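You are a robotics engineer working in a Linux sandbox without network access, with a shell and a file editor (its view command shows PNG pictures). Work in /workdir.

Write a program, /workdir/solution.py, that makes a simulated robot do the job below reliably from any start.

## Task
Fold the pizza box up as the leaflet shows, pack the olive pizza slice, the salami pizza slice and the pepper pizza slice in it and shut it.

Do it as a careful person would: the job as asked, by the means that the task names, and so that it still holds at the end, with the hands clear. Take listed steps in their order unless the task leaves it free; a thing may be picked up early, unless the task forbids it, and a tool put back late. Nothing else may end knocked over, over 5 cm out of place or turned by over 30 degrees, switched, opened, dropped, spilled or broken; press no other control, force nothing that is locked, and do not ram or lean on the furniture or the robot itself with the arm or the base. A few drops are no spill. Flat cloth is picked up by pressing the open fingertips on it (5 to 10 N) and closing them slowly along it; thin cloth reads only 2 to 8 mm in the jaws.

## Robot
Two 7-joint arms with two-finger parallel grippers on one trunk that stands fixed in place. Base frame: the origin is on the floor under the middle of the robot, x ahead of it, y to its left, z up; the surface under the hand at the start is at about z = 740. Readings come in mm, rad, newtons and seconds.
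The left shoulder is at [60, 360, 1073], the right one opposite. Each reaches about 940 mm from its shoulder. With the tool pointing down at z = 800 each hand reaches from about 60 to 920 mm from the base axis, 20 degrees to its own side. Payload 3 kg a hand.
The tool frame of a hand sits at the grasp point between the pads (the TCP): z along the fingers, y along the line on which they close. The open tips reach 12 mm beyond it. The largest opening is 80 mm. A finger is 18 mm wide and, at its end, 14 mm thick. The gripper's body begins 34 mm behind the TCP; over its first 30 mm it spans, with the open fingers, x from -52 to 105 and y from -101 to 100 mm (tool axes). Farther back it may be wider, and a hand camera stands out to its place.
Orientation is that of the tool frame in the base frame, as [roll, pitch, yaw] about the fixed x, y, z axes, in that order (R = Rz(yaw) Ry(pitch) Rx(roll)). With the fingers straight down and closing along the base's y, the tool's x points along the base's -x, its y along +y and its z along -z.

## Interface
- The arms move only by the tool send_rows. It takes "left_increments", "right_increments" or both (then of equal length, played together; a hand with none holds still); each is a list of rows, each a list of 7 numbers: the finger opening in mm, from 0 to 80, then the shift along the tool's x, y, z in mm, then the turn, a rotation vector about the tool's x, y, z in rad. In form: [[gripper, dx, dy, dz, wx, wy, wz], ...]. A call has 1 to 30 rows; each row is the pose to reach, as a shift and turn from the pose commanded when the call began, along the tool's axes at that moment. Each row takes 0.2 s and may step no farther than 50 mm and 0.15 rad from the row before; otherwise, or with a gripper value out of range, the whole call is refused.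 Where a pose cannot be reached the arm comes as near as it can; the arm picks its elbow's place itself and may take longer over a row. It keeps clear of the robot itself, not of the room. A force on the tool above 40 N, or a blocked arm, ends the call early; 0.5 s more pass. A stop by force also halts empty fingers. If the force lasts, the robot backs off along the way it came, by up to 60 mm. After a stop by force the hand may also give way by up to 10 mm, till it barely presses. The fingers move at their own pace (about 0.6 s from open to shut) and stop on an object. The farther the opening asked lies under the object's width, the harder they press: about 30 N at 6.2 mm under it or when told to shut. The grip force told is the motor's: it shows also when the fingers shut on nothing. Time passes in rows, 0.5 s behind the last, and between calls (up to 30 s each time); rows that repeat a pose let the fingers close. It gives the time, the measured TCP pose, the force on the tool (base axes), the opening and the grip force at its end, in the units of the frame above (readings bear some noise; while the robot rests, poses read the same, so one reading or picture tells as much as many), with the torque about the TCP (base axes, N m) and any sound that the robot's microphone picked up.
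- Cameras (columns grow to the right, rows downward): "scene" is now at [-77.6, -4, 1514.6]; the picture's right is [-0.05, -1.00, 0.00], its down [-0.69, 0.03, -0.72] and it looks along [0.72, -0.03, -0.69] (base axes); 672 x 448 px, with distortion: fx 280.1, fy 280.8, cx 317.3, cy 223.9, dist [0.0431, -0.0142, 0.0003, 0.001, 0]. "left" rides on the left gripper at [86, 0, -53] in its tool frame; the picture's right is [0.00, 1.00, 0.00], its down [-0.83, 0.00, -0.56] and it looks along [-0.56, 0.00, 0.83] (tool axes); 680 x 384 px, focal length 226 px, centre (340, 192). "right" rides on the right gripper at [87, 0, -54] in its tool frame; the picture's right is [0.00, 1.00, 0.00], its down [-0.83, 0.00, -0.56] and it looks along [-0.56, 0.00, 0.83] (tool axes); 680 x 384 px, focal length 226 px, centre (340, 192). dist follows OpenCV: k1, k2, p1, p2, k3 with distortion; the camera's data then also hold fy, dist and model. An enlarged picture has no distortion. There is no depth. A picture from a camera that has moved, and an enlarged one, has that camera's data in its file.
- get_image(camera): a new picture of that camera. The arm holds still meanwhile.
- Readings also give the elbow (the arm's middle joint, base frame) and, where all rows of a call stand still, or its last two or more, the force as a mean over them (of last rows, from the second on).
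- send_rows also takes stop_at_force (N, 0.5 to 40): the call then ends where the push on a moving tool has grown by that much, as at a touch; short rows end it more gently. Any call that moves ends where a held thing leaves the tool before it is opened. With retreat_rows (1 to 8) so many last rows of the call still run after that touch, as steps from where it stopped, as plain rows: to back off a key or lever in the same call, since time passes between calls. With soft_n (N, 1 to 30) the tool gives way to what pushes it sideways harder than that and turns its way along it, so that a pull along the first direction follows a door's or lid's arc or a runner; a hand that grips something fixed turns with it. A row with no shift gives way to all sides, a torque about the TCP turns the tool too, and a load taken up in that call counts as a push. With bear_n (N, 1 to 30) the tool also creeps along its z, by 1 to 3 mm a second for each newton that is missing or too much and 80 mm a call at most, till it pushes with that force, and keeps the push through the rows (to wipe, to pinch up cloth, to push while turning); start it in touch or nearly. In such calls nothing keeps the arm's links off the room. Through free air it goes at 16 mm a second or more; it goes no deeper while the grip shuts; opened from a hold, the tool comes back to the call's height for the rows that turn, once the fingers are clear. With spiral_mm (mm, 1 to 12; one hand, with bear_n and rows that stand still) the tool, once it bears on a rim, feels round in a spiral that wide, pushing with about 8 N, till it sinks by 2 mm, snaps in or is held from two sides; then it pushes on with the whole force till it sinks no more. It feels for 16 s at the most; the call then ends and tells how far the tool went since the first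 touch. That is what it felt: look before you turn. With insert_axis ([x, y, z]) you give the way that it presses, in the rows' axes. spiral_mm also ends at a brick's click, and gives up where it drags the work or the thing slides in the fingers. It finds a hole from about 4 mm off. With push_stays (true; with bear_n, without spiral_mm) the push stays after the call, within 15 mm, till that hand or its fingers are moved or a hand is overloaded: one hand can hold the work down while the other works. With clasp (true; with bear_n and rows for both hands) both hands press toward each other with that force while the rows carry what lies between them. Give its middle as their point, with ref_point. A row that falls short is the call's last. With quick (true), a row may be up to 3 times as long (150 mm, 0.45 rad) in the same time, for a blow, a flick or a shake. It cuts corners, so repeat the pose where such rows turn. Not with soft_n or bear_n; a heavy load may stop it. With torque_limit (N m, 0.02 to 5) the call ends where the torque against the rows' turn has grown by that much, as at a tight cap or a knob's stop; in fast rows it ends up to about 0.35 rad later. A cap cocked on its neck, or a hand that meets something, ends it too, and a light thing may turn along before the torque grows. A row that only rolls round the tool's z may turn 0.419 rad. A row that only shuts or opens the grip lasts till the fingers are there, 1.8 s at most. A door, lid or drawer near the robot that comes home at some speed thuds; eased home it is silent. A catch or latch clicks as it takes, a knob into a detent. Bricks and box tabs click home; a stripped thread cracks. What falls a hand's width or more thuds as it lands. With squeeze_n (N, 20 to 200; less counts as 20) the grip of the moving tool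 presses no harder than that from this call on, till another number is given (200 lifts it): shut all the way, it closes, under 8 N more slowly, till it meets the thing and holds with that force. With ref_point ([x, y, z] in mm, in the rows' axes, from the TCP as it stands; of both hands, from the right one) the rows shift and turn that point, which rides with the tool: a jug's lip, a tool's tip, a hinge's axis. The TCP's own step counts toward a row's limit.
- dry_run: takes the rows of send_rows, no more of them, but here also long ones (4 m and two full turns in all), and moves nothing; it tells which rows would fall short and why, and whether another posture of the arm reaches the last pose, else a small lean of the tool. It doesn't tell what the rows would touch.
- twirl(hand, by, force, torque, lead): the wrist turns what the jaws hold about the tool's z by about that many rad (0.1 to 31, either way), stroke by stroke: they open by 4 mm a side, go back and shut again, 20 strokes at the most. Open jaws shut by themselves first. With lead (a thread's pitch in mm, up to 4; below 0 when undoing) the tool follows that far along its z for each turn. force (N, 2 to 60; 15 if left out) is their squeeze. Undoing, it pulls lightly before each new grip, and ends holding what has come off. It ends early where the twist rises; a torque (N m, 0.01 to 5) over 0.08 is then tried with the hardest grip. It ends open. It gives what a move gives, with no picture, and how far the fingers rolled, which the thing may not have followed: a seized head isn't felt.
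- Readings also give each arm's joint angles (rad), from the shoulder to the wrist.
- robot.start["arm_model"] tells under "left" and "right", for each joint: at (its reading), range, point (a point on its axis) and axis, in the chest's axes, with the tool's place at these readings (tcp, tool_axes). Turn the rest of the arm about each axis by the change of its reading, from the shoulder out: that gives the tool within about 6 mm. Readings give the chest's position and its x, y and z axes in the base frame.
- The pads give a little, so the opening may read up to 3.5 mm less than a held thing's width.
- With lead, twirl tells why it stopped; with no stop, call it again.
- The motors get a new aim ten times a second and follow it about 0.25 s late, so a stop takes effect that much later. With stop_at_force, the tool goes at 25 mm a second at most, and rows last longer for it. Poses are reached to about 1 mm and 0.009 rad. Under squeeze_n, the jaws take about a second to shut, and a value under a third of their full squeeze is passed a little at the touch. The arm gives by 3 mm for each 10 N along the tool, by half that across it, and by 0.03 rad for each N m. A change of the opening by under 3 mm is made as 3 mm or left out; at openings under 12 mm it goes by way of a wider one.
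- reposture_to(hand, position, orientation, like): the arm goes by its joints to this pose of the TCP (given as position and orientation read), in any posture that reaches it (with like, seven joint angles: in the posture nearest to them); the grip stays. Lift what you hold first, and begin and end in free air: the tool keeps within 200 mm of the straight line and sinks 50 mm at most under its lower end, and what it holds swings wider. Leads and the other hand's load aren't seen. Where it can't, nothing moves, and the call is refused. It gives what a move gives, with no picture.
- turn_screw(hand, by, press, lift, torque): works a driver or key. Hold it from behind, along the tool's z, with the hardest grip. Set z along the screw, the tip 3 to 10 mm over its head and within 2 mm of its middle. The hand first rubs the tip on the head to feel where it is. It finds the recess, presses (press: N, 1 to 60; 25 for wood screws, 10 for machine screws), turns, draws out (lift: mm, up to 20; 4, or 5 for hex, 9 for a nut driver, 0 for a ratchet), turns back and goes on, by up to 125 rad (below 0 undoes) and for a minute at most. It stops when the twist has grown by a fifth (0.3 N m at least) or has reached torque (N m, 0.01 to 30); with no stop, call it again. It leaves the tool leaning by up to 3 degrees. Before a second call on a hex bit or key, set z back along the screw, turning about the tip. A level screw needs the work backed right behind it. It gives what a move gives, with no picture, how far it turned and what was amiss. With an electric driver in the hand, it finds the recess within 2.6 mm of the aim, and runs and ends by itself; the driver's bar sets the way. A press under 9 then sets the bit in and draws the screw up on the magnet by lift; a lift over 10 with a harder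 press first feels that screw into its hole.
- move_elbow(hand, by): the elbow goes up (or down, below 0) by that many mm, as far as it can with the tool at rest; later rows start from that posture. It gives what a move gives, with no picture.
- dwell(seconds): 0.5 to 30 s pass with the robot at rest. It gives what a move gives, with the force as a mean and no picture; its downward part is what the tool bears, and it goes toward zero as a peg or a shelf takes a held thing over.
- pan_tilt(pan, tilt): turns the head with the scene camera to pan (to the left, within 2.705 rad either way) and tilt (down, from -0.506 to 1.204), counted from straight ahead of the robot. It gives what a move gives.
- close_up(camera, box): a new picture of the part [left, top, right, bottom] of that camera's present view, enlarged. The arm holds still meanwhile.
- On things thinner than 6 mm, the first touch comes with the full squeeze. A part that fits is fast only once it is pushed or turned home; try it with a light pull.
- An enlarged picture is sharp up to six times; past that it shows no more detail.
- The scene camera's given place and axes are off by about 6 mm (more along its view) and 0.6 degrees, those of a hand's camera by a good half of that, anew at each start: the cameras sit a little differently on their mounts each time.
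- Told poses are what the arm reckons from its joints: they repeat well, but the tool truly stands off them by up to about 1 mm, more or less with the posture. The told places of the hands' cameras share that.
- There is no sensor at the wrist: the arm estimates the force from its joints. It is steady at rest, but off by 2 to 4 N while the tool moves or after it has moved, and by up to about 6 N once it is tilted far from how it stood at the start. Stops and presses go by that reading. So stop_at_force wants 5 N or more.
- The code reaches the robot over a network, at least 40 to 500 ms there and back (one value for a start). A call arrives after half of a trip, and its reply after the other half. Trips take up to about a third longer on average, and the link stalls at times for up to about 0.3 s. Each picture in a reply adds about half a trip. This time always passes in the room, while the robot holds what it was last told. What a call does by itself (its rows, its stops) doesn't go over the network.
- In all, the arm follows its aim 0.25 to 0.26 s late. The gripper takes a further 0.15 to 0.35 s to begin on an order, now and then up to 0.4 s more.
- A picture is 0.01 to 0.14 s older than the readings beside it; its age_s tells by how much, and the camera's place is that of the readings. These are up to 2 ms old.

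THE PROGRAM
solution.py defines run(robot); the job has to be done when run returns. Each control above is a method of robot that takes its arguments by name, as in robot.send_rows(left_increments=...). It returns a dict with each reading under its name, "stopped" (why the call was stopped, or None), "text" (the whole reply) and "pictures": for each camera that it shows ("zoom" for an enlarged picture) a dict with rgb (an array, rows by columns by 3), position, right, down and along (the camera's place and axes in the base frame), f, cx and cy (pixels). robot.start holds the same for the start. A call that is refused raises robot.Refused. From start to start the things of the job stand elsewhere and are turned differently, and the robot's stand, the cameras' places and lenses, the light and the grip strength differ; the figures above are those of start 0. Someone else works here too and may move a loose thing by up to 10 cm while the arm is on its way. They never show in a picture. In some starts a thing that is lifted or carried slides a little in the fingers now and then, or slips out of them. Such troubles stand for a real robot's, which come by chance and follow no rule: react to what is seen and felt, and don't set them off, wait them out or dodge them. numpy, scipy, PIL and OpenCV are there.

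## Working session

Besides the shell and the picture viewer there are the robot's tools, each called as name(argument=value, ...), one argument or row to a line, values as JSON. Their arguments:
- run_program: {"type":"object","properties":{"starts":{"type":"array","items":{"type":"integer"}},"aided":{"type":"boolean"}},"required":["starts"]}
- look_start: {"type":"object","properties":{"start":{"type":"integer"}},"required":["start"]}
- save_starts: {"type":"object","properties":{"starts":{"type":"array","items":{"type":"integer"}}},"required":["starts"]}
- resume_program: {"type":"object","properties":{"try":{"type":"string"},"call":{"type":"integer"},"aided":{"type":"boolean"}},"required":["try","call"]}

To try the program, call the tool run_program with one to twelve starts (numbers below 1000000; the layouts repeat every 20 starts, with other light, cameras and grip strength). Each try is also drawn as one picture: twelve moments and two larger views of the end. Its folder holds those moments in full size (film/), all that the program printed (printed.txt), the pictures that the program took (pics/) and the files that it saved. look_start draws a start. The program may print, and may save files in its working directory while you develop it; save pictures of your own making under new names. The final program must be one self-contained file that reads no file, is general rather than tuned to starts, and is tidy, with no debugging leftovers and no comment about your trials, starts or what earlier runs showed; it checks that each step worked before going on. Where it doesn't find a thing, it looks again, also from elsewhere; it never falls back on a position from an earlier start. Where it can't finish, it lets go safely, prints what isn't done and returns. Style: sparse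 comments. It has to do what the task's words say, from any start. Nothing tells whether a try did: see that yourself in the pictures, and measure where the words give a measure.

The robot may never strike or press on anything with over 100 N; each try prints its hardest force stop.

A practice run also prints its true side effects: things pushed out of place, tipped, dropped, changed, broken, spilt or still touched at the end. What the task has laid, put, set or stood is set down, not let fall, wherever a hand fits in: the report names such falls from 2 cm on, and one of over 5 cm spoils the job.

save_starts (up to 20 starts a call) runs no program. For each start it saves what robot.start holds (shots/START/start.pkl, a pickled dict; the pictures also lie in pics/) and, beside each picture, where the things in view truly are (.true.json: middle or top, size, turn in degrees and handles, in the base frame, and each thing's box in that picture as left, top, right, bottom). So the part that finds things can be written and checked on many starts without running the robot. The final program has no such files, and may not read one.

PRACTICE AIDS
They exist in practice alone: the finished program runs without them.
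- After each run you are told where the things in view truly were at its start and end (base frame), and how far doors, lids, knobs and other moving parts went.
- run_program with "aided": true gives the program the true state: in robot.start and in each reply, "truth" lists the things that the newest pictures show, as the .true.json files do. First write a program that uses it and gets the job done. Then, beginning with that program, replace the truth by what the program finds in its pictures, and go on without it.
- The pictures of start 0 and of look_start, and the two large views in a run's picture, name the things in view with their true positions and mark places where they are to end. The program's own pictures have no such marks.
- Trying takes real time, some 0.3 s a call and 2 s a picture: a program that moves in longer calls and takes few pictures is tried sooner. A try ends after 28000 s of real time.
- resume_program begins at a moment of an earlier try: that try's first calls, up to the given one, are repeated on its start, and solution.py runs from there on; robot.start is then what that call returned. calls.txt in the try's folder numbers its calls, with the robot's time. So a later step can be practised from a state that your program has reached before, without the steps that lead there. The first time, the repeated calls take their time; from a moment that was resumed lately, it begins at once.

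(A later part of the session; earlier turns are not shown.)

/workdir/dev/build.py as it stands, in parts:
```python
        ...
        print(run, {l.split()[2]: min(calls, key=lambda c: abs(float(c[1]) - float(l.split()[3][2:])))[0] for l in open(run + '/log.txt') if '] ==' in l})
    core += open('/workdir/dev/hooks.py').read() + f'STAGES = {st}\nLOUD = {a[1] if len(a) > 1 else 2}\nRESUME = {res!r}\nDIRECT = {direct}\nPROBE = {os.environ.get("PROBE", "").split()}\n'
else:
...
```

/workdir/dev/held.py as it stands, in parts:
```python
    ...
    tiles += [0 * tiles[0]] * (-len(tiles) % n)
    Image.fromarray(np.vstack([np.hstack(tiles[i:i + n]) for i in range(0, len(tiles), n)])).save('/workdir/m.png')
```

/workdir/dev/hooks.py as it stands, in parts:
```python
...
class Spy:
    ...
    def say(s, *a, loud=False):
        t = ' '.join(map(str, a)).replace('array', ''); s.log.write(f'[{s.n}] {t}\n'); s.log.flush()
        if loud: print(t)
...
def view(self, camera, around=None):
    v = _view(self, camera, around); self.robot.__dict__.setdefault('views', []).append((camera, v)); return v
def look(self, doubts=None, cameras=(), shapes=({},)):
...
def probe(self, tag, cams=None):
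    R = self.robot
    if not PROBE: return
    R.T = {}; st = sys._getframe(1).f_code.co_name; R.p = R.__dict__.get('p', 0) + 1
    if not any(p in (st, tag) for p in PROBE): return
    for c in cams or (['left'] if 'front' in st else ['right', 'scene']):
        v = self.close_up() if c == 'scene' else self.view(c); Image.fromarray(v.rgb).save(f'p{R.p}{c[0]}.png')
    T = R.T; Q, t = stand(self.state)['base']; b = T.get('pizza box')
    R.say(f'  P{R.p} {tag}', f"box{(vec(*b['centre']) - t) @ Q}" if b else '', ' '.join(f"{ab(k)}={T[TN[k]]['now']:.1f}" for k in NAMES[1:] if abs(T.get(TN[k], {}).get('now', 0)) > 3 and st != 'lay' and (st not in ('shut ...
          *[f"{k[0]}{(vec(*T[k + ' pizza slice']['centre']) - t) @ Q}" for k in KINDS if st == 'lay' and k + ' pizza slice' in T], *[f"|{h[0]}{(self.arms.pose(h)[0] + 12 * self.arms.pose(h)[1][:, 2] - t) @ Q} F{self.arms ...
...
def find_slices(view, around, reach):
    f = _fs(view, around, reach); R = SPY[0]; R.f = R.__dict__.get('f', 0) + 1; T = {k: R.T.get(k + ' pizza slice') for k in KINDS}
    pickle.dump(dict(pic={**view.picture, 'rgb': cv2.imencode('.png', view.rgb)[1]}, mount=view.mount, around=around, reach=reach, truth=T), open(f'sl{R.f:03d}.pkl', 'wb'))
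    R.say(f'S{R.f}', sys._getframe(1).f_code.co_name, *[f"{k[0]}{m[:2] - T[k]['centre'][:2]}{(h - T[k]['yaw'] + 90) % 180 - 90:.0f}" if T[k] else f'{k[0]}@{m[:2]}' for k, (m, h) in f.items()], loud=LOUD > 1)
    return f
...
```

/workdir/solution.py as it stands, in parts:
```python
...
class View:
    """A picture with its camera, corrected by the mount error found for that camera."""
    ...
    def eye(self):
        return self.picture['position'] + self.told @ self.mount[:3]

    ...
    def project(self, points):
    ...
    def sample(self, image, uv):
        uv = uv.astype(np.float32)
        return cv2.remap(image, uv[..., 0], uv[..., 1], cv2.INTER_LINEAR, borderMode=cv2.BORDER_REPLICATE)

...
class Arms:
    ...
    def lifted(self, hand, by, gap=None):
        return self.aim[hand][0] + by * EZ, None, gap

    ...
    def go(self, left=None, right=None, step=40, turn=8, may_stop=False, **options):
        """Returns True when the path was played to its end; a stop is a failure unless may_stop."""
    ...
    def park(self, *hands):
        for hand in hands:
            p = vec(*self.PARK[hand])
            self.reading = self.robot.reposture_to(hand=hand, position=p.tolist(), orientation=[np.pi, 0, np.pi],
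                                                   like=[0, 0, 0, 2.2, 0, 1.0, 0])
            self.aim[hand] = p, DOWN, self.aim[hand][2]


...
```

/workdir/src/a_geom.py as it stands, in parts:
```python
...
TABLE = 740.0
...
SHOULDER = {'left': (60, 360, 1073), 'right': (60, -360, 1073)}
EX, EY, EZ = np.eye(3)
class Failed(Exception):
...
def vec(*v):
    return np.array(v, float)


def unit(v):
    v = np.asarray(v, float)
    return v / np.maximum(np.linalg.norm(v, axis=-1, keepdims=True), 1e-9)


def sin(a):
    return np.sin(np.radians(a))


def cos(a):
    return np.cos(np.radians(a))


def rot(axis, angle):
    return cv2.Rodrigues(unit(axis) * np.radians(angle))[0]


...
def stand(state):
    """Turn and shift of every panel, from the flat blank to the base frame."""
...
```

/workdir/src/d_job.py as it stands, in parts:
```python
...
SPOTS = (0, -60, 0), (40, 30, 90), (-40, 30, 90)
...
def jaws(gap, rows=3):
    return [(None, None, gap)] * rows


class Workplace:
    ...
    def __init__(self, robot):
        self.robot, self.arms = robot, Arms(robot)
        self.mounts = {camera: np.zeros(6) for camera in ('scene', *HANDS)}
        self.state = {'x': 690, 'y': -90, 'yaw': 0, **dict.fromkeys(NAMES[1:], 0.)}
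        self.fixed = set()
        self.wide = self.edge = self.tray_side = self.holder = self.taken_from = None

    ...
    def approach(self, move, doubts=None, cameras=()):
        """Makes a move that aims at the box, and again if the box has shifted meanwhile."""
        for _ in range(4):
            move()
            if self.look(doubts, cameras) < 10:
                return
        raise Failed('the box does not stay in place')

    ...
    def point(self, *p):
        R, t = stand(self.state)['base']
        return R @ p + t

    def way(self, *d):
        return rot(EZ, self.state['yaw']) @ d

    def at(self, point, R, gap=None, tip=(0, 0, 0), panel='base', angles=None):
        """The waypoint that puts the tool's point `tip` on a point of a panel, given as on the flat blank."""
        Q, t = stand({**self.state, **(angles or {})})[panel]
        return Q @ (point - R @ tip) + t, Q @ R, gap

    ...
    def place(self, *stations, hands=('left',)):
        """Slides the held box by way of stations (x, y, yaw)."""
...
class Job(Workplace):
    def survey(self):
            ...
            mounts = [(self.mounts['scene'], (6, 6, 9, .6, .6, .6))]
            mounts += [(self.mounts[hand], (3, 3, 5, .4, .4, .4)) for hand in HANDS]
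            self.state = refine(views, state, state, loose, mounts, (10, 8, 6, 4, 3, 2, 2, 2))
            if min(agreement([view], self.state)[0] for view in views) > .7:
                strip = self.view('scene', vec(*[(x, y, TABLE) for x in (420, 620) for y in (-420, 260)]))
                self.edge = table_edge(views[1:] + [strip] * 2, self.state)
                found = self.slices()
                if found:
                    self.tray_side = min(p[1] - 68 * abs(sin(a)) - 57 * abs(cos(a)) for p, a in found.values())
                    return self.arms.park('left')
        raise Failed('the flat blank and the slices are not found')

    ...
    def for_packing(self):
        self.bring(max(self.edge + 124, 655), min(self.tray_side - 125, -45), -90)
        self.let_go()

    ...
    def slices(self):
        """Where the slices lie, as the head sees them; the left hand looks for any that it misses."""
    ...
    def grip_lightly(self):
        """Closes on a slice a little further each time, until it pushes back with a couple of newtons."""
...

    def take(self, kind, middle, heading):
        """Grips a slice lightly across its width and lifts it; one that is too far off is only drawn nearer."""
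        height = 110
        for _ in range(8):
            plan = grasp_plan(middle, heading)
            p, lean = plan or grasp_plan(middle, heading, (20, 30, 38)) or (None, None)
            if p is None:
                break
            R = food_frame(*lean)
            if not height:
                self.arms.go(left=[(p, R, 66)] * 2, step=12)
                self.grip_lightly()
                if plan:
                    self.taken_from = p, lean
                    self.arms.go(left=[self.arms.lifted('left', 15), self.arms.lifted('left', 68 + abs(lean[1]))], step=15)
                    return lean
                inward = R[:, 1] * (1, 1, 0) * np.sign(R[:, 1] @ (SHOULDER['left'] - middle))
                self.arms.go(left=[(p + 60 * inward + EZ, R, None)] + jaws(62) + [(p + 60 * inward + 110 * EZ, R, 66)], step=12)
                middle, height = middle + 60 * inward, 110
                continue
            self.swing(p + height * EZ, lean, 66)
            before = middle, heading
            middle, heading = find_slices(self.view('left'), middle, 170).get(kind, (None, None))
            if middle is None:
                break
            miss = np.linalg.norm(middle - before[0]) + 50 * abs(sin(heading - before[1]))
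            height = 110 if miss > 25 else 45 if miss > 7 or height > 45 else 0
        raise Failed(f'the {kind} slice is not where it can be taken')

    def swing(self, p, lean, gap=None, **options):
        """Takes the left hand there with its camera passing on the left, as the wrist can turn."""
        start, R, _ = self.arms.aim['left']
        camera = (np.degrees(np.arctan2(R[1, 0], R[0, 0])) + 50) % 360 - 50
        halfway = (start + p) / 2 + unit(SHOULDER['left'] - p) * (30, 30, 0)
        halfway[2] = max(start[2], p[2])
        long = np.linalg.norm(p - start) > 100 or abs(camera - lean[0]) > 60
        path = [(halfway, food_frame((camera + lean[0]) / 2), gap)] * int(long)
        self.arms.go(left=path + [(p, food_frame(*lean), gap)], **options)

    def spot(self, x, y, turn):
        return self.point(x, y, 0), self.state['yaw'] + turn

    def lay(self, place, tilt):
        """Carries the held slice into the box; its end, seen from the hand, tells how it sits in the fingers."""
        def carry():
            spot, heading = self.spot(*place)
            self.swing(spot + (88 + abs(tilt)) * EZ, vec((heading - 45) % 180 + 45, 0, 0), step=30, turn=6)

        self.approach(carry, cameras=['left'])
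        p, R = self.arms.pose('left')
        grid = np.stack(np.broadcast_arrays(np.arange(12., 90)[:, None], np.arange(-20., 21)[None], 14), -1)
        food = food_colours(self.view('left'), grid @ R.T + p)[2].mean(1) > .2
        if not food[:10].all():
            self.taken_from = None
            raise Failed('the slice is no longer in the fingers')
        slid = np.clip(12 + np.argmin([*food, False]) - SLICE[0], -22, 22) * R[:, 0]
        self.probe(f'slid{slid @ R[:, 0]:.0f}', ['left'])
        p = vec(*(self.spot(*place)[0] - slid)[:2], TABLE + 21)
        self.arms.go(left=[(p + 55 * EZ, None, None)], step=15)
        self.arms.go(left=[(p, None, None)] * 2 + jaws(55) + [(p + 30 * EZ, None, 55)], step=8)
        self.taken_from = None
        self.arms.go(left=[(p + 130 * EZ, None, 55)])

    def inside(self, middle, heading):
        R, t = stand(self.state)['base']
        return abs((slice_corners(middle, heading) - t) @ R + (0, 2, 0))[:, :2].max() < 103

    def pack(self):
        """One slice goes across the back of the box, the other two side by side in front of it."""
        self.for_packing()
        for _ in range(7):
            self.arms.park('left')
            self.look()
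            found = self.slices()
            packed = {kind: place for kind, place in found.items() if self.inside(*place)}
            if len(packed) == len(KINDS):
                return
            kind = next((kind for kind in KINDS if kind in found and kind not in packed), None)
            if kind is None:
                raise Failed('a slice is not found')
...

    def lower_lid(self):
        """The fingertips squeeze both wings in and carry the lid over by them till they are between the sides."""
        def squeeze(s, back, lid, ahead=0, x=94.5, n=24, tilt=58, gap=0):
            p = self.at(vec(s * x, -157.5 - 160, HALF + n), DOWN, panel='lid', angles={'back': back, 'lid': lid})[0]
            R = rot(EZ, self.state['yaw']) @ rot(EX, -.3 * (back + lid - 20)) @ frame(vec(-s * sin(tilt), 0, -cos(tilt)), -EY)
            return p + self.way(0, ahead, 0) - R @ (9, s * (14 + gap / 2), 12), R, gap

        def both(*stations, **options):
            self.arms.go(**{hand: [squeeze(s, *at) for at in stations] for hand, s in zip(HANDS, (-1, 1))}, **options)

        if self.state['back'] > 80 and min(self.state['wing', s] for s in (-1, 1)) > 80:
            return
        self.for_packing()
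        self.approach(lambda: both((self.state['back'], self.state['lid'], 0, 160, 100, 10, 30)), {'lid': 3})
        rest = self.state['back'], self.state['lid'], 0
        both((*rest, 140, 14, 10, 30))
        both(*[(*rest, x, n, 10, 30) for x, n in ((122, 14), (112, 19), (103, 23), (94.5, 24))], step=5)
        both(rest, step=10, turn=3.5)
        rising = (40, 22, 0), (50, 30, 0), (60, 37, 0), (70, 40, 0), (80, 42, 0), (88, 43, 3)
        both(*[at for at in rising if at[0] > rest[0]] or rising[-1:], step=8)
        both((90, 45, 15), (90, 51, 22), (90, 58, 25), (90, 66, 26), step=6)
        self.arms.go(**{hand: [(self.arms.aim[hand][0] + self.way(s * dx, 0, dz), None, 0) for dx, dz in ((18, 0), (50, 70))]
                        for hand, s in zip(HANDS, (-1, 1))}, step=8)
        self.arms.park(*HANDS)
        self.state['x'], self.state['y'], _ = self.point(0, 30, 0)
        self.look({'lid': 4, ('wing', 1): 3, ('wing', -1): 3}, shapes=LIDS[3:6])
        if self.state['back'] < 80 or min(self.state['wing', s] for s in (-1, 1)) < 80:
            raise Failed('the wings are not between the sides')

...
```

```bash
cd /workdir && python3 - <<'EOF'
import glob,re
for d in sorted(glob.glob('/workdir/runs/07[12]*')):
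    t=open(d+'/log.txt').read(); t=t[t.index('== pack'):t.index('== lower_lid')]
    out=[]
    for l in t.split('\n'):
        m=re.search(r"mv \[\('l', .*\), ([\d.]+), (-?[\d.]+)\)\]",l)
        if m and 40<float(m[1])<49: out.append(m[2])
        elif 'left the tool' in l: out.append('X')
        elif m and out and out[-1]!='|': out.append('|')
    print(d[-8:],' '.join(out))
EOF
grep -n "== pack" -A12 runs/072_start312/log.txt | cut -c1-170; sed -n 80,120p dev/hooks.py
```

```text
start124 
start146 
start168 
start189 
start210 
start231 
start312 
start333 
start354 
start376 
start399 
start407 
204:[246] == pack t=504 n=246
205-[247]   mv [('l', 6, ([456.4, 144.7, 948.7]), ([0.9, 0. , 0.5]), 29.6, 0.0), ('r', 6, ([ 456.9, -236.3,  947.8]), ([ 0.9, -0.7, -1.3]), 29.6, 0.0)] 506.4
206-[248] L32 lower_lid (659,-46,-90) d=(1.0,-0.9,-0.0) tilt=0 ok=0.89 n=1 front=90 top=88 inner=91 back=26/26 lid=13/14 flap=101/100 sn=89/89 wn=51/52 enF=90/90 enB=90/8
207-[249]   mv [('l', 3, ([401.5, 124.5, 882.1]), ([-0.5, -0.2,  0.5]), 29.6, 0.2), ('r', 3, ([ 401.8, -216. ,  882.2]), ([ 1. , -2. , -2.3]), 29.6, 0.1)] 509.1
208-[250]   mv [('l', 11, ([407.9,  80.3, 889.9]), ([-0.8,  6.6,  2.3]), 28.8, 0.0), ('r', 11, ([ 409. , -171.3,  889.7]), ([ 0.9, -8.8, -1.4]), 28.8, 0.0)] 512.0
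209-[251]   mv [('l', 14, ([407. ,  67.9, 878.3]), ([ 1.3,  4.6, -1.8]), 0.0, 22.6), ('r', 14, ([ 408.2, -158.9,  878.1]), ([ 0.8, -8.5, -1.1]), 0.0, 22.4)] 515.5
210-[252]   mv [('l', 30, ([611.8,  68. , 925.4]), ([-0.8,  3.1,  0.9]), 0.0, 23.3), ('r', 30, ([ 612.1, -160.1,  924.6]), ([ 0.9, -6.3,  1.5]), 0.0, 22.8)] 522.2
211-[253]   mv [('l', 11, ([682.4,  68. , 889.1]), ([0.5, 4.4, 0.6]), 0.0, 23.0), ('r', 11, ([ 683. , -160.8,  888.2]), ([ 0.3, -7.7,  0.1]), 0.0, 22.4)] 525.0
212-[254]   mv [('l', 16, ([738.2,  68.1, 826.7]), ([2.1, 3.5, 0.7]), 0.0, 23.1), ('r', 16, ([ 738.8, -160.3,  825.9]), ([ 3.2, -7.6,  1.4]), 0.0, 22.7)] 528.9
213-[255]   mv [('l', 13, ([737.4, 116.3, 895.6]), ([ 0.6,  1.1, -1.8]), 0.0, 22.2), ('r', 13, ([ 738.3, -208.8,  895. ]), ([ 1.7, -3.9, -1.4]), 0.0, 22.7)] 532.2
214-[258] L33 lower_lid (690,-47,-90) d=(1.1,-0.3,0.3) tilt=0 ok=0.98 n=1 front=90 top=88 inner=91 back=89 lid=68 flap=101 sn=89 wn=95/87 enF=90 enB=90/90 sf=90 wf=87/87 
215-[259] == lower_lid t=542 n=259
216-[260]   mv [('r', 12, ([692.5, -47.6, 937.2]), ([-0.8, -2.2, -0.6]), 0.0, 22.6)] 545.6
        try:
            if DIRECT: getattr(job, name)()
            else: attempt(job, *[p[1:] for p in STEPS if p[1].__name__ == name][0])
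        except Exception as e:
            print('ABORT', name, repr(e), [(f.name, f.lineno) for f in traceback.extract_tb(e.__traceback__)][1:], job.arms.reading['left_joint angles'], job.arms.reading['right_joint angles'])
            if job.wide: Image.fromarray(job.close_up().rgb).save('abort.png')
            return
        job.arms.reading = robot.dwell(seconds=.51)
        pickle.dump({**{k: v for k, v in job.__dict__.items() if k not in ('robot', 'arms', 'wide')}, 'aim': job.arms.aim, 'wide': job.wide.picture}, open(f'ck_{name}.pkl', 'wb'))
        robot.say(f'== {name} t={job.arms.reading["time_s"]:.0f} n={robot.n}' + (f' edge={job.edge} tray={job.tray_side:.0f}' if name == 'survey' else ''), loud=LOUD > 1 or name == STAGES[-1])
```

```bash
cd /workdir && cat > dev/grip.py <<'EOF'
import glob,re,sys
for a in sys.argv[1:]:
  for d in sorted(glob.glob(f'/workdir/runs/{a}*')):
    t=open(d+'/log.txt').read(); t=t[max(t.find('== fold_wings'),0):]; t=t[:t.find('== pack')]
    out=[]
    for l in t.split('\n'):
        m=re.search(r"mv \[\('l', .*\), ([\d.]+), (-?[\d.]+)\)\]",l)
        if m and 40<float(m[1])<49: out.append(m[2])
        elif 'left the tool' in l: out.append('X')
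        elif m and out and out[-1]!='|': out.append('|')
    print(d.split('start')[1],' '.join(out))
EOF
python3 dev/grip.py 071 072
```

```text
124 3.2 2.6 2.8 3.3 2.2 2.2 | 0.6 1.1 0.9 | 1.1 1.1 1.1 | 1.9 2.2 2.4 2.1 2.1 1.8 | 0.7 1.0 X 0.9 0.3 | 1.7 1.2 X 1.8 1.1 1.9 1.8 1.6 |
146 2.4 2.6 2.6 2.6 2.5 2.6 | 1.2 1.4 1.5 3.5 3.5 2.4 | 1.6 2.7 2.6 3.4 3.4 3.8 |
168 2.8 3.2 3.0 3.4 3.2 2.0 | 2.5 2.9 2.5 3.2 2.9 2.5 | 2.0 2.3 2.2 3.4 1.8 2.4 |
189 1.5 2.0 3.0 2.9 3.2 2.1 | 1.7 1.5 1.7 1.8 1.0 1.7 | 1.4 X 1.3 0.9 1.7 | 1.5 X 1.6 2.0 1.3 1.4 1.7 1.9 |
210 0.7 1.2 1.1 | 1.8 1.0 0.6 | 2.6 1.4 1.9 1.7 2.0 1.9 | 1.1 0.8 0.3 | 2.1 1.5 1.4 1.5 1.5 1.1 | 2.1 1.8 1.9 3.8 3.7 3.6 |
231 1.1 2.4 2.8 4.0 2.1 2.0 | 3.0 3.8 3.5 2.5 2.0 3.1 | 1.9 1.1 0.8 | 1.2 X 2.1 2.1 1.3 1.4 1.7 1.6 |
312 1.2 1.0 0.3 | 1.1 2.2 1.3 1.2 0.9 0.6 | 1.0 1.0 1.3 | 2.8 2.6 3.1 3.2 1.8 2.5 | 1.1 X 2.1 3.0 2.5 3.0 1.8 2.3 |
333 3.4 3.4 3.6 2.9 2.6 2.0 | 2.7 2.8 2.4 3.4 2.0 X 1.7 2.6 | 2.3 3.4 3.0 3.0 1.5 0.5 |
354 0.6 1.4 0.3 | 2.6 1.1 2.1 3.5 2.3 2.6 | 2.3 X 2.6 3.7 2.1 2.3 2.8 1.7 | 0.5 X 0.9 0.8 0.3 | X 1.6 2.1 2.0 3.4 2.5 3.3 |
376 3.1 2.5 3.4 3.0 2.1 2.7 | 1.4 X 1.5 1.1 1.2 | 2.4 X 0.9 2.4 2.3 2.4 1.0 2.4 | 3.4 3.4 3.6 3.6 1.6 X 1.0 0.5 |
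399 1.6 1.5 X 1.8 0.8 | 1.6 1.5 X 2.0 1.7 0.8 1.0 1.1 | 3.5 2.6 3.8 3.2 2.6 2.7 | 1.7 X 2.4 2.3 3.0 2.7 3.1 2.4 |
407 0.9 X 1.2 1.5 0.9 | 1.2 1.9 X 1.4 1.7 1.9 0.9 1.5 | 1.7 1.5 1.3 2.9 1.8 2.0 | 2.6 X 3.4 2.9 3.0 2.4 2.3 2.3 |
```

```bash
cd /workdir
sed -n 1,60p src/a_geom.py; ls shots | head -50 | tr '\n' ' '; ls runs/*/sl*.pkl | wc -l; ls dev
```

```text
"""Folds the pizza box, packs the three slices and shuts it.

Box frame: origin on the table under the middle of the base, Y to the front wall, z up.
s = -1 or 1 names a side by the sign of its X, e = 1 the front end and e = -1 the back.
Lengths are in mm, angles in degrees.
"""
import re
from contextlib import suppress
from functools import partial
from itertools import product

import cv2
import numpy as np
from scipy.spatial.transform import Rotation

TABLE = 740.0
HALF = 1.5  # half the card's thickness
HANDS = ('left', 'right')
SHOULDER = {'left': (60, 360, 1073), 'right': (60, -360, 1073)}
EX, EY, EZ = np.eye(3)


class Failed(Exception):
    pass


def vec(*v):
    return np.array(v, float)


def unit(v):
    v = np.asarray(v, float)
    return v / np.maximum(np.linalg.norm(v, axis=-1, keepdims=True), 1e-9)


def sin(a):
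    return np.sin(np.radians(a))


def cos(a):
    return np.cos(np.radians(a))


def rot(axis, angle):
    return cv2.Rodrigues(unit(axis) * np.radians(angle))[0]


def frame(z, x):
    """Tool axes with the fingers along z and the camera towards x."""
    z = unit(z)
    x = unit(x - z * np.dot(x, z))
    return np.column_stack([x, np.cross(z, x), z])


def arc(a, b, step=8):
    return list(np.linspace(a, b, max(int(np.ceil(abs(b - a) / step)), 1) + 1)[1:])


def ramp(x, a, b):
    return float(np.clip((x - a) / (b - a), 0, 1))
0 1 10 11 12 13 14 15 16 17 18 19 2 3 4 5 6 7 8 9 419
build.py
cal0.py
cfg.py
e1.py
e2.py
e3.py
e4.py
e5.py
e6.py
e7.py
ev.py
go.sh
grip.py
held.py
hooks.py
kin.py
lib.py
main.py
mk.sh
mont.py
off.py
rl.py
st.py
st_explore.py
t1.py
t2.py
t3.py
t4.py
t5.py
t6.py
t7.py
t8.py
util.py
```

```bash
cd /workdir && cat > src/b_slices.py <<'EOF'


# A slice's pose is its middle and the three angles of food_frame.
KINDS = ('olive', 'salami', 'pepper')
SLICE = vec(52, 24, 7)  # half its length, width and height
SLICE_Z = TABLE + 11
OPENING = 60
FINGER = (0, 12), (7, 12), (14, 12), (14, 0), (20, -15), (26, -30)
HAND = vec(*[(x, k * (OPENING / 2 + y), z) for x in (-9, 9) for k in (-1, 1) for y, z in FINGER],
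           *product((-30, 30), range(-100, 101, 10), (-34,)), *product(range(-52, 106, 12), (-20, 20), (-34,)))


def disc(size):
    return cv2.getStructuringElement(cv2.MORPH_ELLIPSE, (size, size))


def oblong(points):
    """Middle, heading, length and width of the smallest rectangle round the points."""
    middle, (a, b), heading = cv2.minAreaRect(np.asarray(points, np.float32))
    return *middle, heading + 90 * (b > a), max(a, b), min(a, b)


def food_frame(camera, pitch=0, roll=0):
    """Fingers down and the camera towards that heading, then leant."""
    return rot(EZ, camera) * (1, -1, -1) @ rot(EY, pitch) @ rot(EX, roll)


def slice_corners(pose):
    return (2 * np.indices((2, 2, 2)).reshape(3, -1).T - 1) * SLICE @ food_frame(*pose[3:]).T + pose[:3]


def overlap(a, b, margin):
    a, b = ((tuple(pose[:2]), tuple(2 * SLICE[:2] + margin), pose[3]) for pose in (a, b))
    return cv2.rotatedRectangleIntersection(a, b)[0] != cv2.INTERSECT_NONE


def food_colours(view, points, ratio):
    """Red and green at a grid of points, against the picture's grey, and where the colour is that of pizza."""
    grey = np.median(view.rgb[::4, ::4], (0, 1))
    r, g, b = np.moveaxis((view.sample(view.rgb, view.project(points)) + 12.) / (grey + 12), -1, 0).astype(np.float32)
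    return r, g, np.maximum(r, g) > ratio * b


def fit_slice(view, rim, topping):
    """The pose whose outline runs along the rim and round the topping, or None. It is flat if that fits."""
    def pose(v):
        x, y, heading, pitch, roll, lift = *v, *[0] * (6 - len(v))
        return vec(x, y, TABLE + 4 + lift + abs(food_frame(heading, pitch, roll)[2]) @ SLICE, heading, pitch, roll)

    def gaps(v):
        rays = slice_corners(pose(v)) - view.eye
        hull = (view.eye + rays * (SLICE_Z - view.eye[2]) / rays[:, 2:])[:, :2]
        hull = hull[cv2.convexHull(np.float32(hull), returnPoints=False)[:, 0]]
        normals = unit(np.roll(hull, -1, 0) - hull)[:, ::-1] * (1, -1)
        out = (np.vstack([rim, topping]) @ normals.T - (hull * normals).sum(1)).max(1)
        return np.r_[out[:len(rim)], np.maximum(out[len(rim):], 0), v[3:] / vec(5, 2, 1.5)[:len(v) - 3]]

    def solve(*start):
        bounds = vec(-np.inf, -np.inf, -np.inf, -70, -30, -3), vec(np.inf, np.inf, np.inf, 70, 30, 20)
        return least_squares(gaps, start, bounds=[b[:len(start)] for b in bounds], loss='cauchy', f_scale=2, max_nfev=30)

    def met(fit):
        return (abs(fit.fun[:len(rim)]) < 3).sum()

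    fit = solve(*oblong(rim)[:3])
    if met(fit) < .9 * len(rim):
        leant = min((solve(*fit.x, pitch, 0, 0) for pitch in (-45, -15, 15, 45)), key=lambda fit: fit.cost)
        fit = leant if leant.cost < .7 * fit.cost else fit
    return pose(fit.x) if met(fit) > max(.6 * len(rim), 50) else None


def find_slices(view, around, reach):
    """kind -> pose of the slices that the view shows within reach of a place."""
    xs, ys = (np.arange(-reach, reach) + c for c in around[:2])
    points = np.stack(np.broadcast_arrays(xs[:, None], ys[None], SLICE_Z), -1)
    r, g, food = food_colours(view, points, 1.45)
    food = np.uint8(food & view.inside(view.project(points), 1))
    cv2.drawContours(food, cv2.findContours(food, cv2.RETR_EXTERNAL, cv2.CHAIN_APPROX_SIMPLE)[0], -1, 1, -1)
    food = cv2.morphologyEx(food, cv2.MORPH_OPEN, disc(9))
    toppings = np.zeros((3, *food.shape), np.uint8)
    toppings[1] = cv2.morphologyEx(np.uint8(g < .55 * r) & food, cv2.MORPH_OPEN, disc(11))
    dark = np.uint8(r < .72 * cv2.morphologyEx(r, cv2.MORPH_CLOSE, disc(15))) & cv2.erode(food, disc(5))
    count, marks, stats, _ = cv2.connectedComponentsWithStats(dark)
    for i in range(1, count):
        mark = marks == i
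        if stats[i, 4] > 25 and stats[i, 2:4].max() < 25 and g[mark].sum() > .6 * r[mark].sum():
            length, width = oblong(np.argwhere(mark))[3:]
            toppings[2 if length > 1.8 * width else 0, mark] = 1
    found = {}
    for contour in cv2.findContours(food, cv2.RETR_EXTERNAL, cv2.CHAIN_APPROX_NONE)[0]:
        here = toppings & cv2.drawContours(0 * food, [contour], 0, 1, -1)
        shares = here.sum((1, 2)) / (400, 1100, 350)
        kinds = np.flatnonzero(shares > max(.45 * shares.max(), .2))
        rim = contour[::3, 0, ::-1]
        gaps = [cv2.distanceTransform(1 - here[k], cv2.DIST_L2, 3)[tuple(rim.T)] for k in kinds]
        for k, gap in zip(kinds, gaps):
            own = rim[gap <= np.min(gaps, 0)] + points[0, 0, :2]
            pose = fit_slice(view, own, np.argwhere(here[k])[::25] + points[0, 0, :2]) if len(own) > 50 else None
            if pose is not None:
                found[KINDS[k]] = pose
    return found


def grasp_plan(pose, ground, offsets=(0, 10)):
    """The plainest left-hand grasp of a slice that is within reach and clear of the `ground` heights, or None.

    It is given as the TCP, the hand's three angles and the slice's tilt in the fingers.
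    """
    shoulder = vec(*SHOULDER['left'])
    outward = np.degrees(np.arctan2(*(pose[:3] - shoulder)[1::-1]))
    plans = []
    for flip, tilt, roll, offset in product((1, -1), np.arange(-20, 26, 2.5), (0, -2.5, 2.5, -5, 5), np.outer(offsets, (1, -1)).flat):
        turn = (pose[3] + 90 - 90 * flip - outward + 20) % 360 - 20
        lean = vec(outward + turn, *flip * pose[4:] + (tilt, roll))
        cost = abs(lean - (135, 0, 0)) @ (.04, .6, 1) + .4 * abs(tilt) + 2 * abs(roll) + 1.5 * abs(offset)
        plans += [(cost, lean, tilt, offset)] * int(turn < 288)
    for _, lean, tilt, offset in sorted(plans, key=lambda plan: plan[0]):
        R = food_frame(*lean)
        p = pose[:3] + food_frame(*pose[3:]) @ (offset, 0, -9)
        lift = max((ground(HAND @ R.T + p) - HAND @ R[2]).max() - p[2], 0)
        wrist = p + lift * EZ - 207 * R[:, 2] - shoulder
        if lift < 4 and np.hypot(wrist @ R[:, 2], np.linalg.norm(np.cross(wrist, R[:, 2])) - 88) < 714:
            return p + lift * EZ, lean, abs(tilt)
    return None
EOF
python3 - <<'EOF'
import re
f='/workdir/src/a_geom.py'; s=open(f).read()
s=s.replace("from scipy.spatial.transform import Rotation","from scipy.optimize import least_squares\nfrom scipy.spatial.transform import Rotation"); open(f,'w').write(s)
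f='/workdir/src/d_job.py'; s=open(f).read()
s=s.replace("self.tray_side = min(p[1] - 68 * abs(sin(a)) - 57 * abs(cos(a)) for p, a in found.values())","self.tray_side = min(p[1] - 68 * abs(sin(p[3])) - 57 * abs(cos(p[3])) for p in found.values())")
s=s.replace("        self.fixed = set()\n","        self.fixed, self.laid = set(), {}\n")
s=s.replace('''    def way(self, *d):''','''    def local(self, points):
        R, t = stand(self.state)['base']
        return (points - t) @ R

    def way(self, *d):''')
a=s.index("    def take(self, kind"); b=s.index("    def swing(self")
s=s[:a]+'''    def ground(self, slices, points):
        """How high the hand has to stay at these points, for the table, the box's walls and those slices."""
        x, y, _ = self.local(points).T
        wall = (abs(np.maximum(abs(x), abs(y)) - 102) < 7) & ((y > 0) | (abs(x) > 40))
        heights = np.where(wall, 55, 7)
        for pose in slices:
            on = (abs((points - pose[:3]) @ rot(EZ, pose[3]))[:, :2] < SLICE[:2] + 1).all(1)
            heights = np.maximum(heights, 19 * on)
        return TABLE + heights

    def plan(self, kind, found, *offsets):
        return grasp_plan(found[kind], partial(self.ground, [found[k] for k in found if k != kind]), *offsets)

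    def take(self, kind, found):
        """Grips a slice lightly across its width and lifts it; one that can only be held by an end is first drawn nearer.

        Returns its tilt in the fingers.
        """
        height = 110
        for _ in range(8):
            pose, plan = found[kind], self.plan(kind, found)
            p, lean, tilt = plan or self.plan(kind, found, (20, 30, 38)) or (None,) * 3
            if p is None:
                break
            R = food_frame(*lean)
            if not height:
                self.laid.pop(kind, None)
                self.arms.go(left=[(p, R, OPENING)] * 2, step=12)
                self.grip_lightly()
                if plan or self.inside(pose):
                    self.taken_from = p, lean
                    self.arms.go(left=[self.arms.lifted('left', 15), self.arms.lifted('left', 68 + tilt)], step=15)
                    return tilt
                shift = 60 * R[:, 1] * (1, 1, 0) * np.sign(R[:, 1] @ (SHOULDER['left'] - p))
                self.arms.go(left=[(p + shift + EZ, R, None)] + jaws(OPENING) + [(p + shift + 110 * EZ, R, None)], step=12)
                found[kind], height = pose + (*shift, 0, 0, 0), 110
                continue
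            self.swing(p + height * EZ, lean, OPENING)
            seen = find_slices(self.view('left'), pose, 170)
            if kind not in seen:
                break
            found[kind] = seen[kind]
            turned = np.cross(*(food_frame(*at[3:])[:, 0] for at in (pose, seen[kind])))
            miss = np.linalg.norm((seen[kind] - pose)[:3]) + 50 * np.linalg.norm(turned)
            height = 110 if miss > 25 else 45 if miss > 7 or height > 45 else 0
        raise Failed(f'the {kind} slice is not where it can be taken')

'''+s[b:]
a=s.index("    def spot(self"); b=s.index("    def lower_lid(self")
s=s[:a]+'''    def spot(self, x, y, turn):
        return vec(*self.point(x, y, 11), (self.state['yaw'] + turn - 45) % 180 + 45, 0, 0)

    def slide(self):
        """How far the held slice has slid along the fingers, by its end as the hand's camera sees it."""
        def food(xs, ys, z):
            return food_colours(view, np.stack(np.broadcast_arrays(xs[:, None], ys[None], z), -1) @ R.T + p, 1.25)[2]

        view, (p, R) = self.view('left'), self.arms.pose('left')
        self.probe(f'width{food(np.arange(13.), np.arange(-22., 23), 0).any(0).mean():.2f}')
        if food(np.arange(13.), np.arange(-22., 23), 0).any(0).mean() < .83:
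            self.taken_from = None
            raise Failed('a slice has slipped out of the fingers')
        along = food(np.arange(12., 90), np.arange(-18., 19), 14).mean(1) > .3
        return np.clip(12 + np.argmin([*along, False]) - SLICE[0], -22, 22) * R[:, 0]

    def lay(self, place, tilt):
        """Carries the held slice end first over the wall and sets it down in the box."""
        def carry(*station):
            pose = self.spot(*station)
            self.swing(pose[:3] + (77 + tilt) * EZ, pose[3:], step=30, turn=6)

        for x in (-165, place[0]):
            if self.local(self.arms.aim['left'][0])[0] < x - 30:
                carry(x, 25, 0)
        self.approach(partial(carry, *place), cameras=['left'])
        for heights in ((55, 32), (25, 0, 0)):
            p = vec(*(self.spot(*place)[:3] - self.slide())[:2], TABLE + 21)
            self.arms.go(left=[(p + height * EZ, None, None) for height in heights], step=8)
        self.taken_from = None
        self.arms.go(left=jaws(55) + [(p + 30 * EZ, None, 55)], step=8)
        self.arms.go(left=[(p + 130 * EZ, None, 55)])

    def inside(self, pose):
        return (abs(self.local(slice_corners(pose)) + (0, 2, 0)) < (103, 103, 48)).all()

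    def pack(self):
        """One slice goes across the back of the box, the other two side by side in front of it.

        One that has fallen into the box is taken up again and laid, if the fingers have room.
        """
        def spots(kind):
            return [p for p in SPOTS if not any(overlap(self.spot(*p), found[k], 3) for k in packed if k != kind)]

        self.for_packing()
        for _ in range(7):
            self.arms.park('left')
            self.look()
            found = {kind: self.spot(*place) for kind, place in self.laid.items()} | self.slices()
            packed = [kind for kind in found if self.inside(found[kind])]
            loose = [kind for kind in KINDS if kind in found and
                     (kind not in packed or kind not in self.laid and self.plan(kind, found, (0, 10, 20, 30)))]
            if not loose:
                if len(packed) < len(KINDS):
                    raise Failed('a slice is not found')
                return
            kind = loose[0] if spots(loose[0]) else max(packed, key=lambda k: len(spots(k)))
            free = spots(kind)
            if not free:
                raise Failed('there is no room in the box')
            self.lay(free[0], self.take(kind, found))
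            self.laid[kind] = free[0]
        raise Failed('the slices do not stay in the box')

'''+s[b:]
open(f,'w').write(s)
f='/workdir/dev/hooks.py'; s=open(f).read()
s=s.replace('''*[f"{k[0]}{m[:2] - T[k]['centre'][:2]}{(h - T[k]['yaw'] + 90) % 180 - 90:.0f}" if T[k] else f'{k[0]}@{m[:2]}' for k, (m, h) in f.items()], loud=LOUD > 1)''',
'''*[f"{k[0]}{m[:3] - T[k]['centre']}{(m[3] - T[k]['yaw'] + 90) % 180 - 90:.0f} {m[4:]}/{T[k].get('tilt')}" if T[k] else f'{k[0]}@{m}' for k, m in f.items()], loud=LOUD > 1)''')
s=s.replace("    if not PROBE: return\n","    if tag.startswith('width'): return R.say(tag)\n    if not PROBE: return\n")
open(f,'w').write(s)
EOF
python3 dev/build.py final
cat > dev/sl.py <<'EOF'
# usage: sl.py run-prefix... -> replay find_slices against the truth
import sys, glob, pickle, time
sys.path.insert(0, '/workdir')
from solution import *
from multiprocessing import Pool
np.set_printoptions(precision=1, suppress=True, linewidth=200)
def load(f):
    d = pickle.load(open(f, 'rb')); d['view'] = View({**d['pic'], 'rgb': cv2.imdecode(d['pic']['rgb'], 1)}, d['mount']); return d
def one(f):
    d = load(f); t0 = time.process_time(); found = find_slices(d['view'], d['around'], d['reach']); out = []
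    for k in KINDS:
        t = d['truth'][k]
        if k in found: m = found[k]; out.append((k, m, None if not t else vec(*(m[:3] - t['centre']), (m[3] - t['yaw'] + 90) % 180 - 90), t and t.get('tilt')))
        elif t and abs(vec(*t['centre']) - d['around'][:3])[:2].max() < d['reach'] - 60 and d['view'].inside(d['view'].project(slice_corners(vec(*t['centre'], t['yaw'], 0, 0)))).all(): out.append((k, None, None, t.get('tilt')))
    return f[14:], d['view'].eye[2] > 1300, np.linalg.norm(d['view'].eye - d['around'][:3]), out, time.process_time() - t0
if __name__ == '__main__':
    fs = sorted(f for a in sys.argv[1:] for f in glob.glob(f'/workdir/runs/{a}*/sl*.pkl'))
    with Pool(2) as p: res = p.map(one, fs)
    E = {True: [], False: []}
    for f, head, dist, out, t in res:
        for k, m, e, tilt in out:
            if m is None: print(f, 'head' if head else 'hand', k, 'MISSED', tilt)
            elif e is not None:
                E[head].append(e)
                if abs(e).max() > 5 or m[4:].any() or tilt: print(f, 'head' if head else 'hand', k, e, m[4:], tilt)
    for h in E: print(h, len(E[h]), np.mean(E[h], 0), np.std(E[h], 0))
    print(np.percentile([r[4] for r in res], (50, 90, 100)))
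EOF
python3 dev/sl.py 068 071 072 2>&1 | tail -70
```

```text
072_start333/sl008.pkl head olive [ 1.5 -0.9 -1.2  0.2] [-0.   6.7] 0
072_start333/sl009.pkl hand salami [-0.3 -1.  -4.3  1. ] [-0. -0.] 0
072_start333/sl009.pkl hand pepper [-0.6 -0.2  1.6 -0. ] [ 0.  16.7] 0
072_start333/sl010.pkl hand pepper [-0.7 -1.3 -0.3 -0. ] [-0.  10.5] 0
072_start333/sl011.pkl head pepper [ 2.5 -1.3 -2.8  0.1] [-0.   5.4] 0
072_start333/sl012.pkl head salami [-0.2 -0.4 -0.  -0.3] [2.7 3.7] 0
072_start333/sl014.pkl hand pepper [ 0.2 -1.8 -4.8  2.6] [0. 0.] 0
072_start333/sl016.pkl head pepper [ 1.  -1.3 -1.2  0.1] [ 3.  -0.3] 0
072_start354/sl001.pkl head salami [-1.2 -1.3 -0.6 -1.6] [-1.7  6.9] 0
072_start354/sl001.pkl head pepper [-0.6 -1.5 -0.9 -1.2] [-1.4  6.8] 0
072_start354/sl003.pkl head salami [-1.1 -1.2 -0.6 -1.5] [-1.7  6.8] 0
072_start354/sl003.pkl head pepper [-0.3 -1.5 -1.1 -0.9] [-1.2  6.8] 0
072_start354/sl005.pkl hand olive [-0.4  0.7 -4.6  1.2] [0.  0.7] 0
072_start354/sl005.pkl hand salami [-1.9  0.2  2.3  0.1] [ 0.  18.6] 0
072_start354/sl005.pkl hand pepper [-38.2  33.3  33.4  83.8] [-48.5  -6.3] 0
072_start354/sl006.pkl hand olive [-0.8 -1.5 -4.7  1.6] [-0.   0.1] 0
072_start354/sl007.pkl head pepper [-0.2 -1.5 -1.5 -0.9] [-1.   6.4] 0
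072_start354/sl008.pkl head olive [ 0.3  0.8 -0.9  0.7] [0.  7.5] 0
072_start354/sl010.pkl hand salami [-0.9 -0.7 -4.9  0.5] [0.  0.1] 0
072_start354/sl010.pkl hand pepper MISSED 0
072_start354/sl011.pkl head pepper [-0.1 -1.4 -1.5 -0.8] [-1.1  6. ] 0
072_start354/sl012.pkl head salami [-2.2  1.6  0.5 -0.4] [3.4 3.4] 0
072_start354/sl014.pkl hand pepper [ 0.2 -0.8 -3.6  0.6] [-0.  -2.6] 0
072_start354/sl016.pkl head salami [-3.5  1.7  1.7 -0.6] [3.9 3.5] 0
072_start376/sl001.pkl head olive [-0.9 -4.  -0.7  0.1] [-0.9  8.5] 0
072_start376/sl001.pkl head salami [-1.6 -3.5 -1.  -0.1] [-0.7  8.3] 0
072_start376/sl001.pkl head pepper [-1.6 -2.8 -0.7 -0.7] [-1.2  7.7] 0
072_start376/sl003.pkl head olive [-1.2 -4.2 -0.4 -0. ] [-0.8  9.5] 0
072_start376/sl003.pkl head salami [-1.9 -3.6 -0.7 -0.2] [-1.   8.3] 0
072_start376/sl003.pkl head pepper [-1.4 -2.8 -1.  -0.5] [-1.   7.5] 0
072_start376/sl005.pkl hand pepper [-24.8  48.8  51.9  64.1] [-35.1 -21.1] 0
072_start376/sl006.pkl hand olive [-0.7 -2.3 -3.7  0.5] [0.  0.9] 0
072_start376/sl006.pkl hand salami [-2.3 -2.5 -2.   0.8] [0.  7.4] 0
072_start376/sl006.pkl hand pepper [-34.5  51.8  27.2  87.2] [-39.5  -2.4] 0
072_start376/sl007.pkl head salami [-1.6 -3.3 -1.  -0.2] [-0.9  7.9] 0
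072_start376/sl007.pkl head pepper [-1.4 -2.8 -1.  -0.4] [-0.9  7.6] 0
072_start376/sl008.pkl head olive [-0.6 -0.8  0.1  0.8] [0.  7.5] 0
072_start376/sl009.pkl hand pepper [-1.2 -1.3 -4.3  2.5] [0.8 0. ] 0
072_start376/sl010.pkl hand pepper [-1.3 -2.5 -2.4  0.8] [0.  6.3] 0
072_start376/sl011.pkl head pepper [-1.3 -2.7 -1.2 -0.4] [-1.  7.] 0
072_start376/sl012.pkl head olive [ 0.8 -0.9 -1.2  0.8] [-0.1  6.6] 0
072_start376/sl012.pkl head salami [-2.4 -1.1  0.6 -1.2] [3.3 3.4] 0
072_start376/sl016.pkl head salami [-2.5 -1.1  0.5 -1.2] [3.4 3.4] 0
072_start376/sl016.pkl head pepper [-0.4 -1.4 -0.7 -0. ] [ 3.6 -0.1] 0
072_start399/sl002.pkl head olive [-346.8 -215.    47.    41.4] [-53.4 -13.7] 0
072_start399/sl004.pkl head olive [-340.3 -208.    37.8   39.3] [52.9 15.1] 0
072_start399/sl005.pkl hand salami [ 0.4 -2.3 -4.9 -2. ] [ 0.1 -0. ] 0
072_start399/sl005.pkl hand pepper [ 29.   41.   48.5 -67.1] [-33.6  17.6] 0
072_start399/sl006.pkl hand salami [ 1.7 -2.6 -1.5 -0. ] [ 0.2 -8.1] 0
072_start399/sl006.pkl hand pepper [-1.6 -2.8 -4.  -0.7] [ 0.  -2.1] 0
072_start399/sl008.pkl head olive [-167.7  164.    42.1   77.5] [54.2  7.7] 0
072_start399/sl009.pkl hand pepper [1.8 0.  1.3 0.1] [  0. -16.] 0
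072_start399/sl010.pkl hand salami [ 2.5 -2.1 -3.6  0.8] [0. 0.] 0
072_start399/sl010.pkl hand pepper [ 1.  -2.  -1.7 -0.1] [ 0.  -8.2] 0
072_start399/sl012.pkl head olive [ 0.8 -1.1 -0.5  0.9] [-0.   6.3] 0
072_start399/sl017.pkl head olive [-169.1  168.3   43.4   76.6] [53.9 10.1] 0
072_start407/sl005.pkl hand salami [ 1.8 -1.2  0.4 -0. ] [  0.  -13.5] 0
072_start407/sl005.pkl hand pepper [ 30.3  42.3  44.4 -61.7] [-29.7  20.7] 0
072_start407/sl006.pkl hand olive MISSED 0
072_start407/sl006.pkl hand salami [ 0.2 -4.8 -4.4 -0.6] [ 0.  -1.3] 0
072_start407/sl006.pkl hand pepper [ 27.9  -1.7  -2.  -49.9] [0. 0.] 0
072_start407/sl008.pkl head olive [-171.6  171.7   40.9   50.6] [48.2 29.8] 0
072_start407/sl009.pkl hand pepper [ 1.8 -1.7  1.6  0.1] [  0.  -15.6] 0
072_start407/sl010.pkl hand pepper [ 1.  -3.7 -2.  -0. ] [ 0.  -7.3] 0
072_start407/sl012.pkl head olive [-172.6  156.9   41.8   52.2] [48.3 29.2] 0
072_start407/sl015.pkl hand pepper [ 1.2 -2.8 -4.7  0.7] [ 0.  -0.6] 0
072_start407/sl017.pkl head olive [-172.9  157.8   42.4   51.6] [47.9 29.9] 0
True 311 [-24.    4.7   4.3   5.3] [73.9 53.9 14.7 21.7]
False 236 [ 1.5  1.3  0.5 -0.3] [ 9.6  9.1 10.1 16.6]
[0.3 0.5 0.8]
```

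```bash
cd /workdir && cat > dev/slv.py <<'EOF'
# usage: slv.py run/slNNN:kind ... -> plan views with mask rim (blue), truth (green, flat), fit (magenta)
import sys; sys.path.insert(0, '/workdir/dev')
from sl import *
from PIL import Image
tiles = []
for a in sys.argv[1:]:
    f, k = a.split(':'); r, n = f.split('/'); d = load(glob.glob(f'/workdir/runs/{r}*/sl{int(n):03d}.pkl')[0]); v = d['view']; k = [x for x in KINDS if x[0] == k[0]][0]
    found = find_slices(v, d['around'], d['reach']); t = d['truth'][k]
    c = vec(*t['centre']) if t and '!' not in a else found[k][:3]
    c = v.eye + (c - v.eye) * (SLICE_Z - v.eye[2]) / (c - v.eye)[2]
    xs, ys = (np.arange(-110, 110, 2 / 3) + q for q in c[:2]); pts = np.stack(np.broadcast_arrays(xs[:, None], ys[None], SLICE_Z), -1)
    im = v.sample(v.rgb, v.project(pts)).copy()
    for ratio, col in ((1.45, (0, 0, 255)), (1.25, (0, 255, 255))):
        cv2.drawContours(im, cv2.findContours(np.uint8(food_colours(v, pts, ratio)[2]), cv2.RETR_EXTERNAL, cv2.CHAIN_APPROX_NONE)[0], -1, col, 1)
    for pose, col in ((t and not t.get('tilt') and vec(*t['centre'], t['yaw'], 0, 0), (0, 255, 0)), (found.get(k), (255, 0, 255))):
        if isinstance(pose, np.ndarray):
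            rays = slice_corners(pose) - v.eye; h = (v.eye + rays * (SLICE_Z - v.eye[2]) / rays[:, 2:])[:, :2]
            cv2.polylines(im, [cv2.convexHull(np.int32((h - (xs[0], ys[0]))[:, ::-1] * 1.5 + .5))], True, col, 1)
    cv2.putText(im, a[-16:], (3, 14), 0, .5, (255, 255, 0)); tiles.append(im)
n = min(4, len(tiles)); tiles += [0 * tiles[0]] * (-len(tiles) % n)
Image.fromarray(np.vstack([np.hstack(tiles[i:i + n]) for i in range(0, len(tiles), n)])).save('/workdir/m.png')
EOF
python3 dev/slv.py 072_start376/1:o 072_start354/5:s 072_start407/9:p 072_start407/10:p 072_start407/6:o '072_start407/8:o!' 072_start354/5:p 072_start354/6:o; python3 - <<'EOF'
import glob,json
for f in sorted(glob.glob('/workdir/shots/*/pics/*scene*.true.json'))[:20]:
    d=json.load(open(f)); d=d if isinstance(d,list) else d.get('things',d)
    print([t.get('size') for t in d if 'slice' in t['name']],end=' ')
EOF
```

```text
[[104.0, 48.0, 17.0], [104.0, 48.0, 17.0], [104.0, 48.0, 17.0]] [[104.0, 48.0, 17.0], [104.0, 48.0, 17.0], [104.0, 48.0, 17.0]] [[104.0, 48.0, 17.0], [104.0, 48.0, 17.0], [104.0, 48.0, 17.0]] [[104.0, 48.0, 17.0], [104.0, 48.0, 17.0], [104.0, 48.0, 17.0]] [[104.0, 48.0, 17.0], [104.0, 48.0, 17.0], [104.0, 48.0, 17.0]] [[104.0, 48.0, 17.0], [104.0, 48.0, 17.0], [104.0, 48.0, 17.0]] [[104.0, 48.0, 17.0], [104.0, 48.0, 17.0], [104.0, 48.0, 17.0]] [[104.0, 48.0, 17.0], [104.0, 48.0, 17.0], [104.0, 48.0, 17.0]] [[104.0, 48.0, 17.0], [104.0, 48.0, 17.0], [104.0, 48.0, 17.0]] [[104.0, 48.0, 17.0], [104.0, 48.0, 17.0], [104.0, 48.0, 17.0]] [[104.0, 48.0, 17.0], [104.0, 48.0, 17.0], [104.0, 48.0, 17.0]] [[104.0, 48.0, 17.0], [104.0, 48.0, 17.0], [104.0, 48.0, 17.0]] [[104.0, 48.0, 17.0], [104.0, 48.0, 17.0], [104.0, 48.0, 17.0]] [[104.0, 48.0, 17.0], [104.0, 48.0, 17.0], [104.0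, 48.0, 17.0]] [[104.0, 48.0, 17.0], [104.0, 48.0, 17.0], [104.0, 48.0, 17.0]] [[104.0, 48.0, 17.0], [104.0, 48.0, 17.0], [104.0, 48.0, 17.0]] [[104.0, 48.0, 17.0], [104.0, 48.0, 17.0], [104.0, 48.0, 17.0]] [[104.0, 48.0, 17.0], [104.0, 48.0, 17.0], [104.0, 48.0, 17.0]] [[104.0, 48.0, 17.0], [104.0, 48.0, 17.0], [104.0, 48.0, 17.0]] [[104.0, 48.0, 17.0], [104.0, 48.0, 17.0], [104.0, 48.0, 17.0]] 
```

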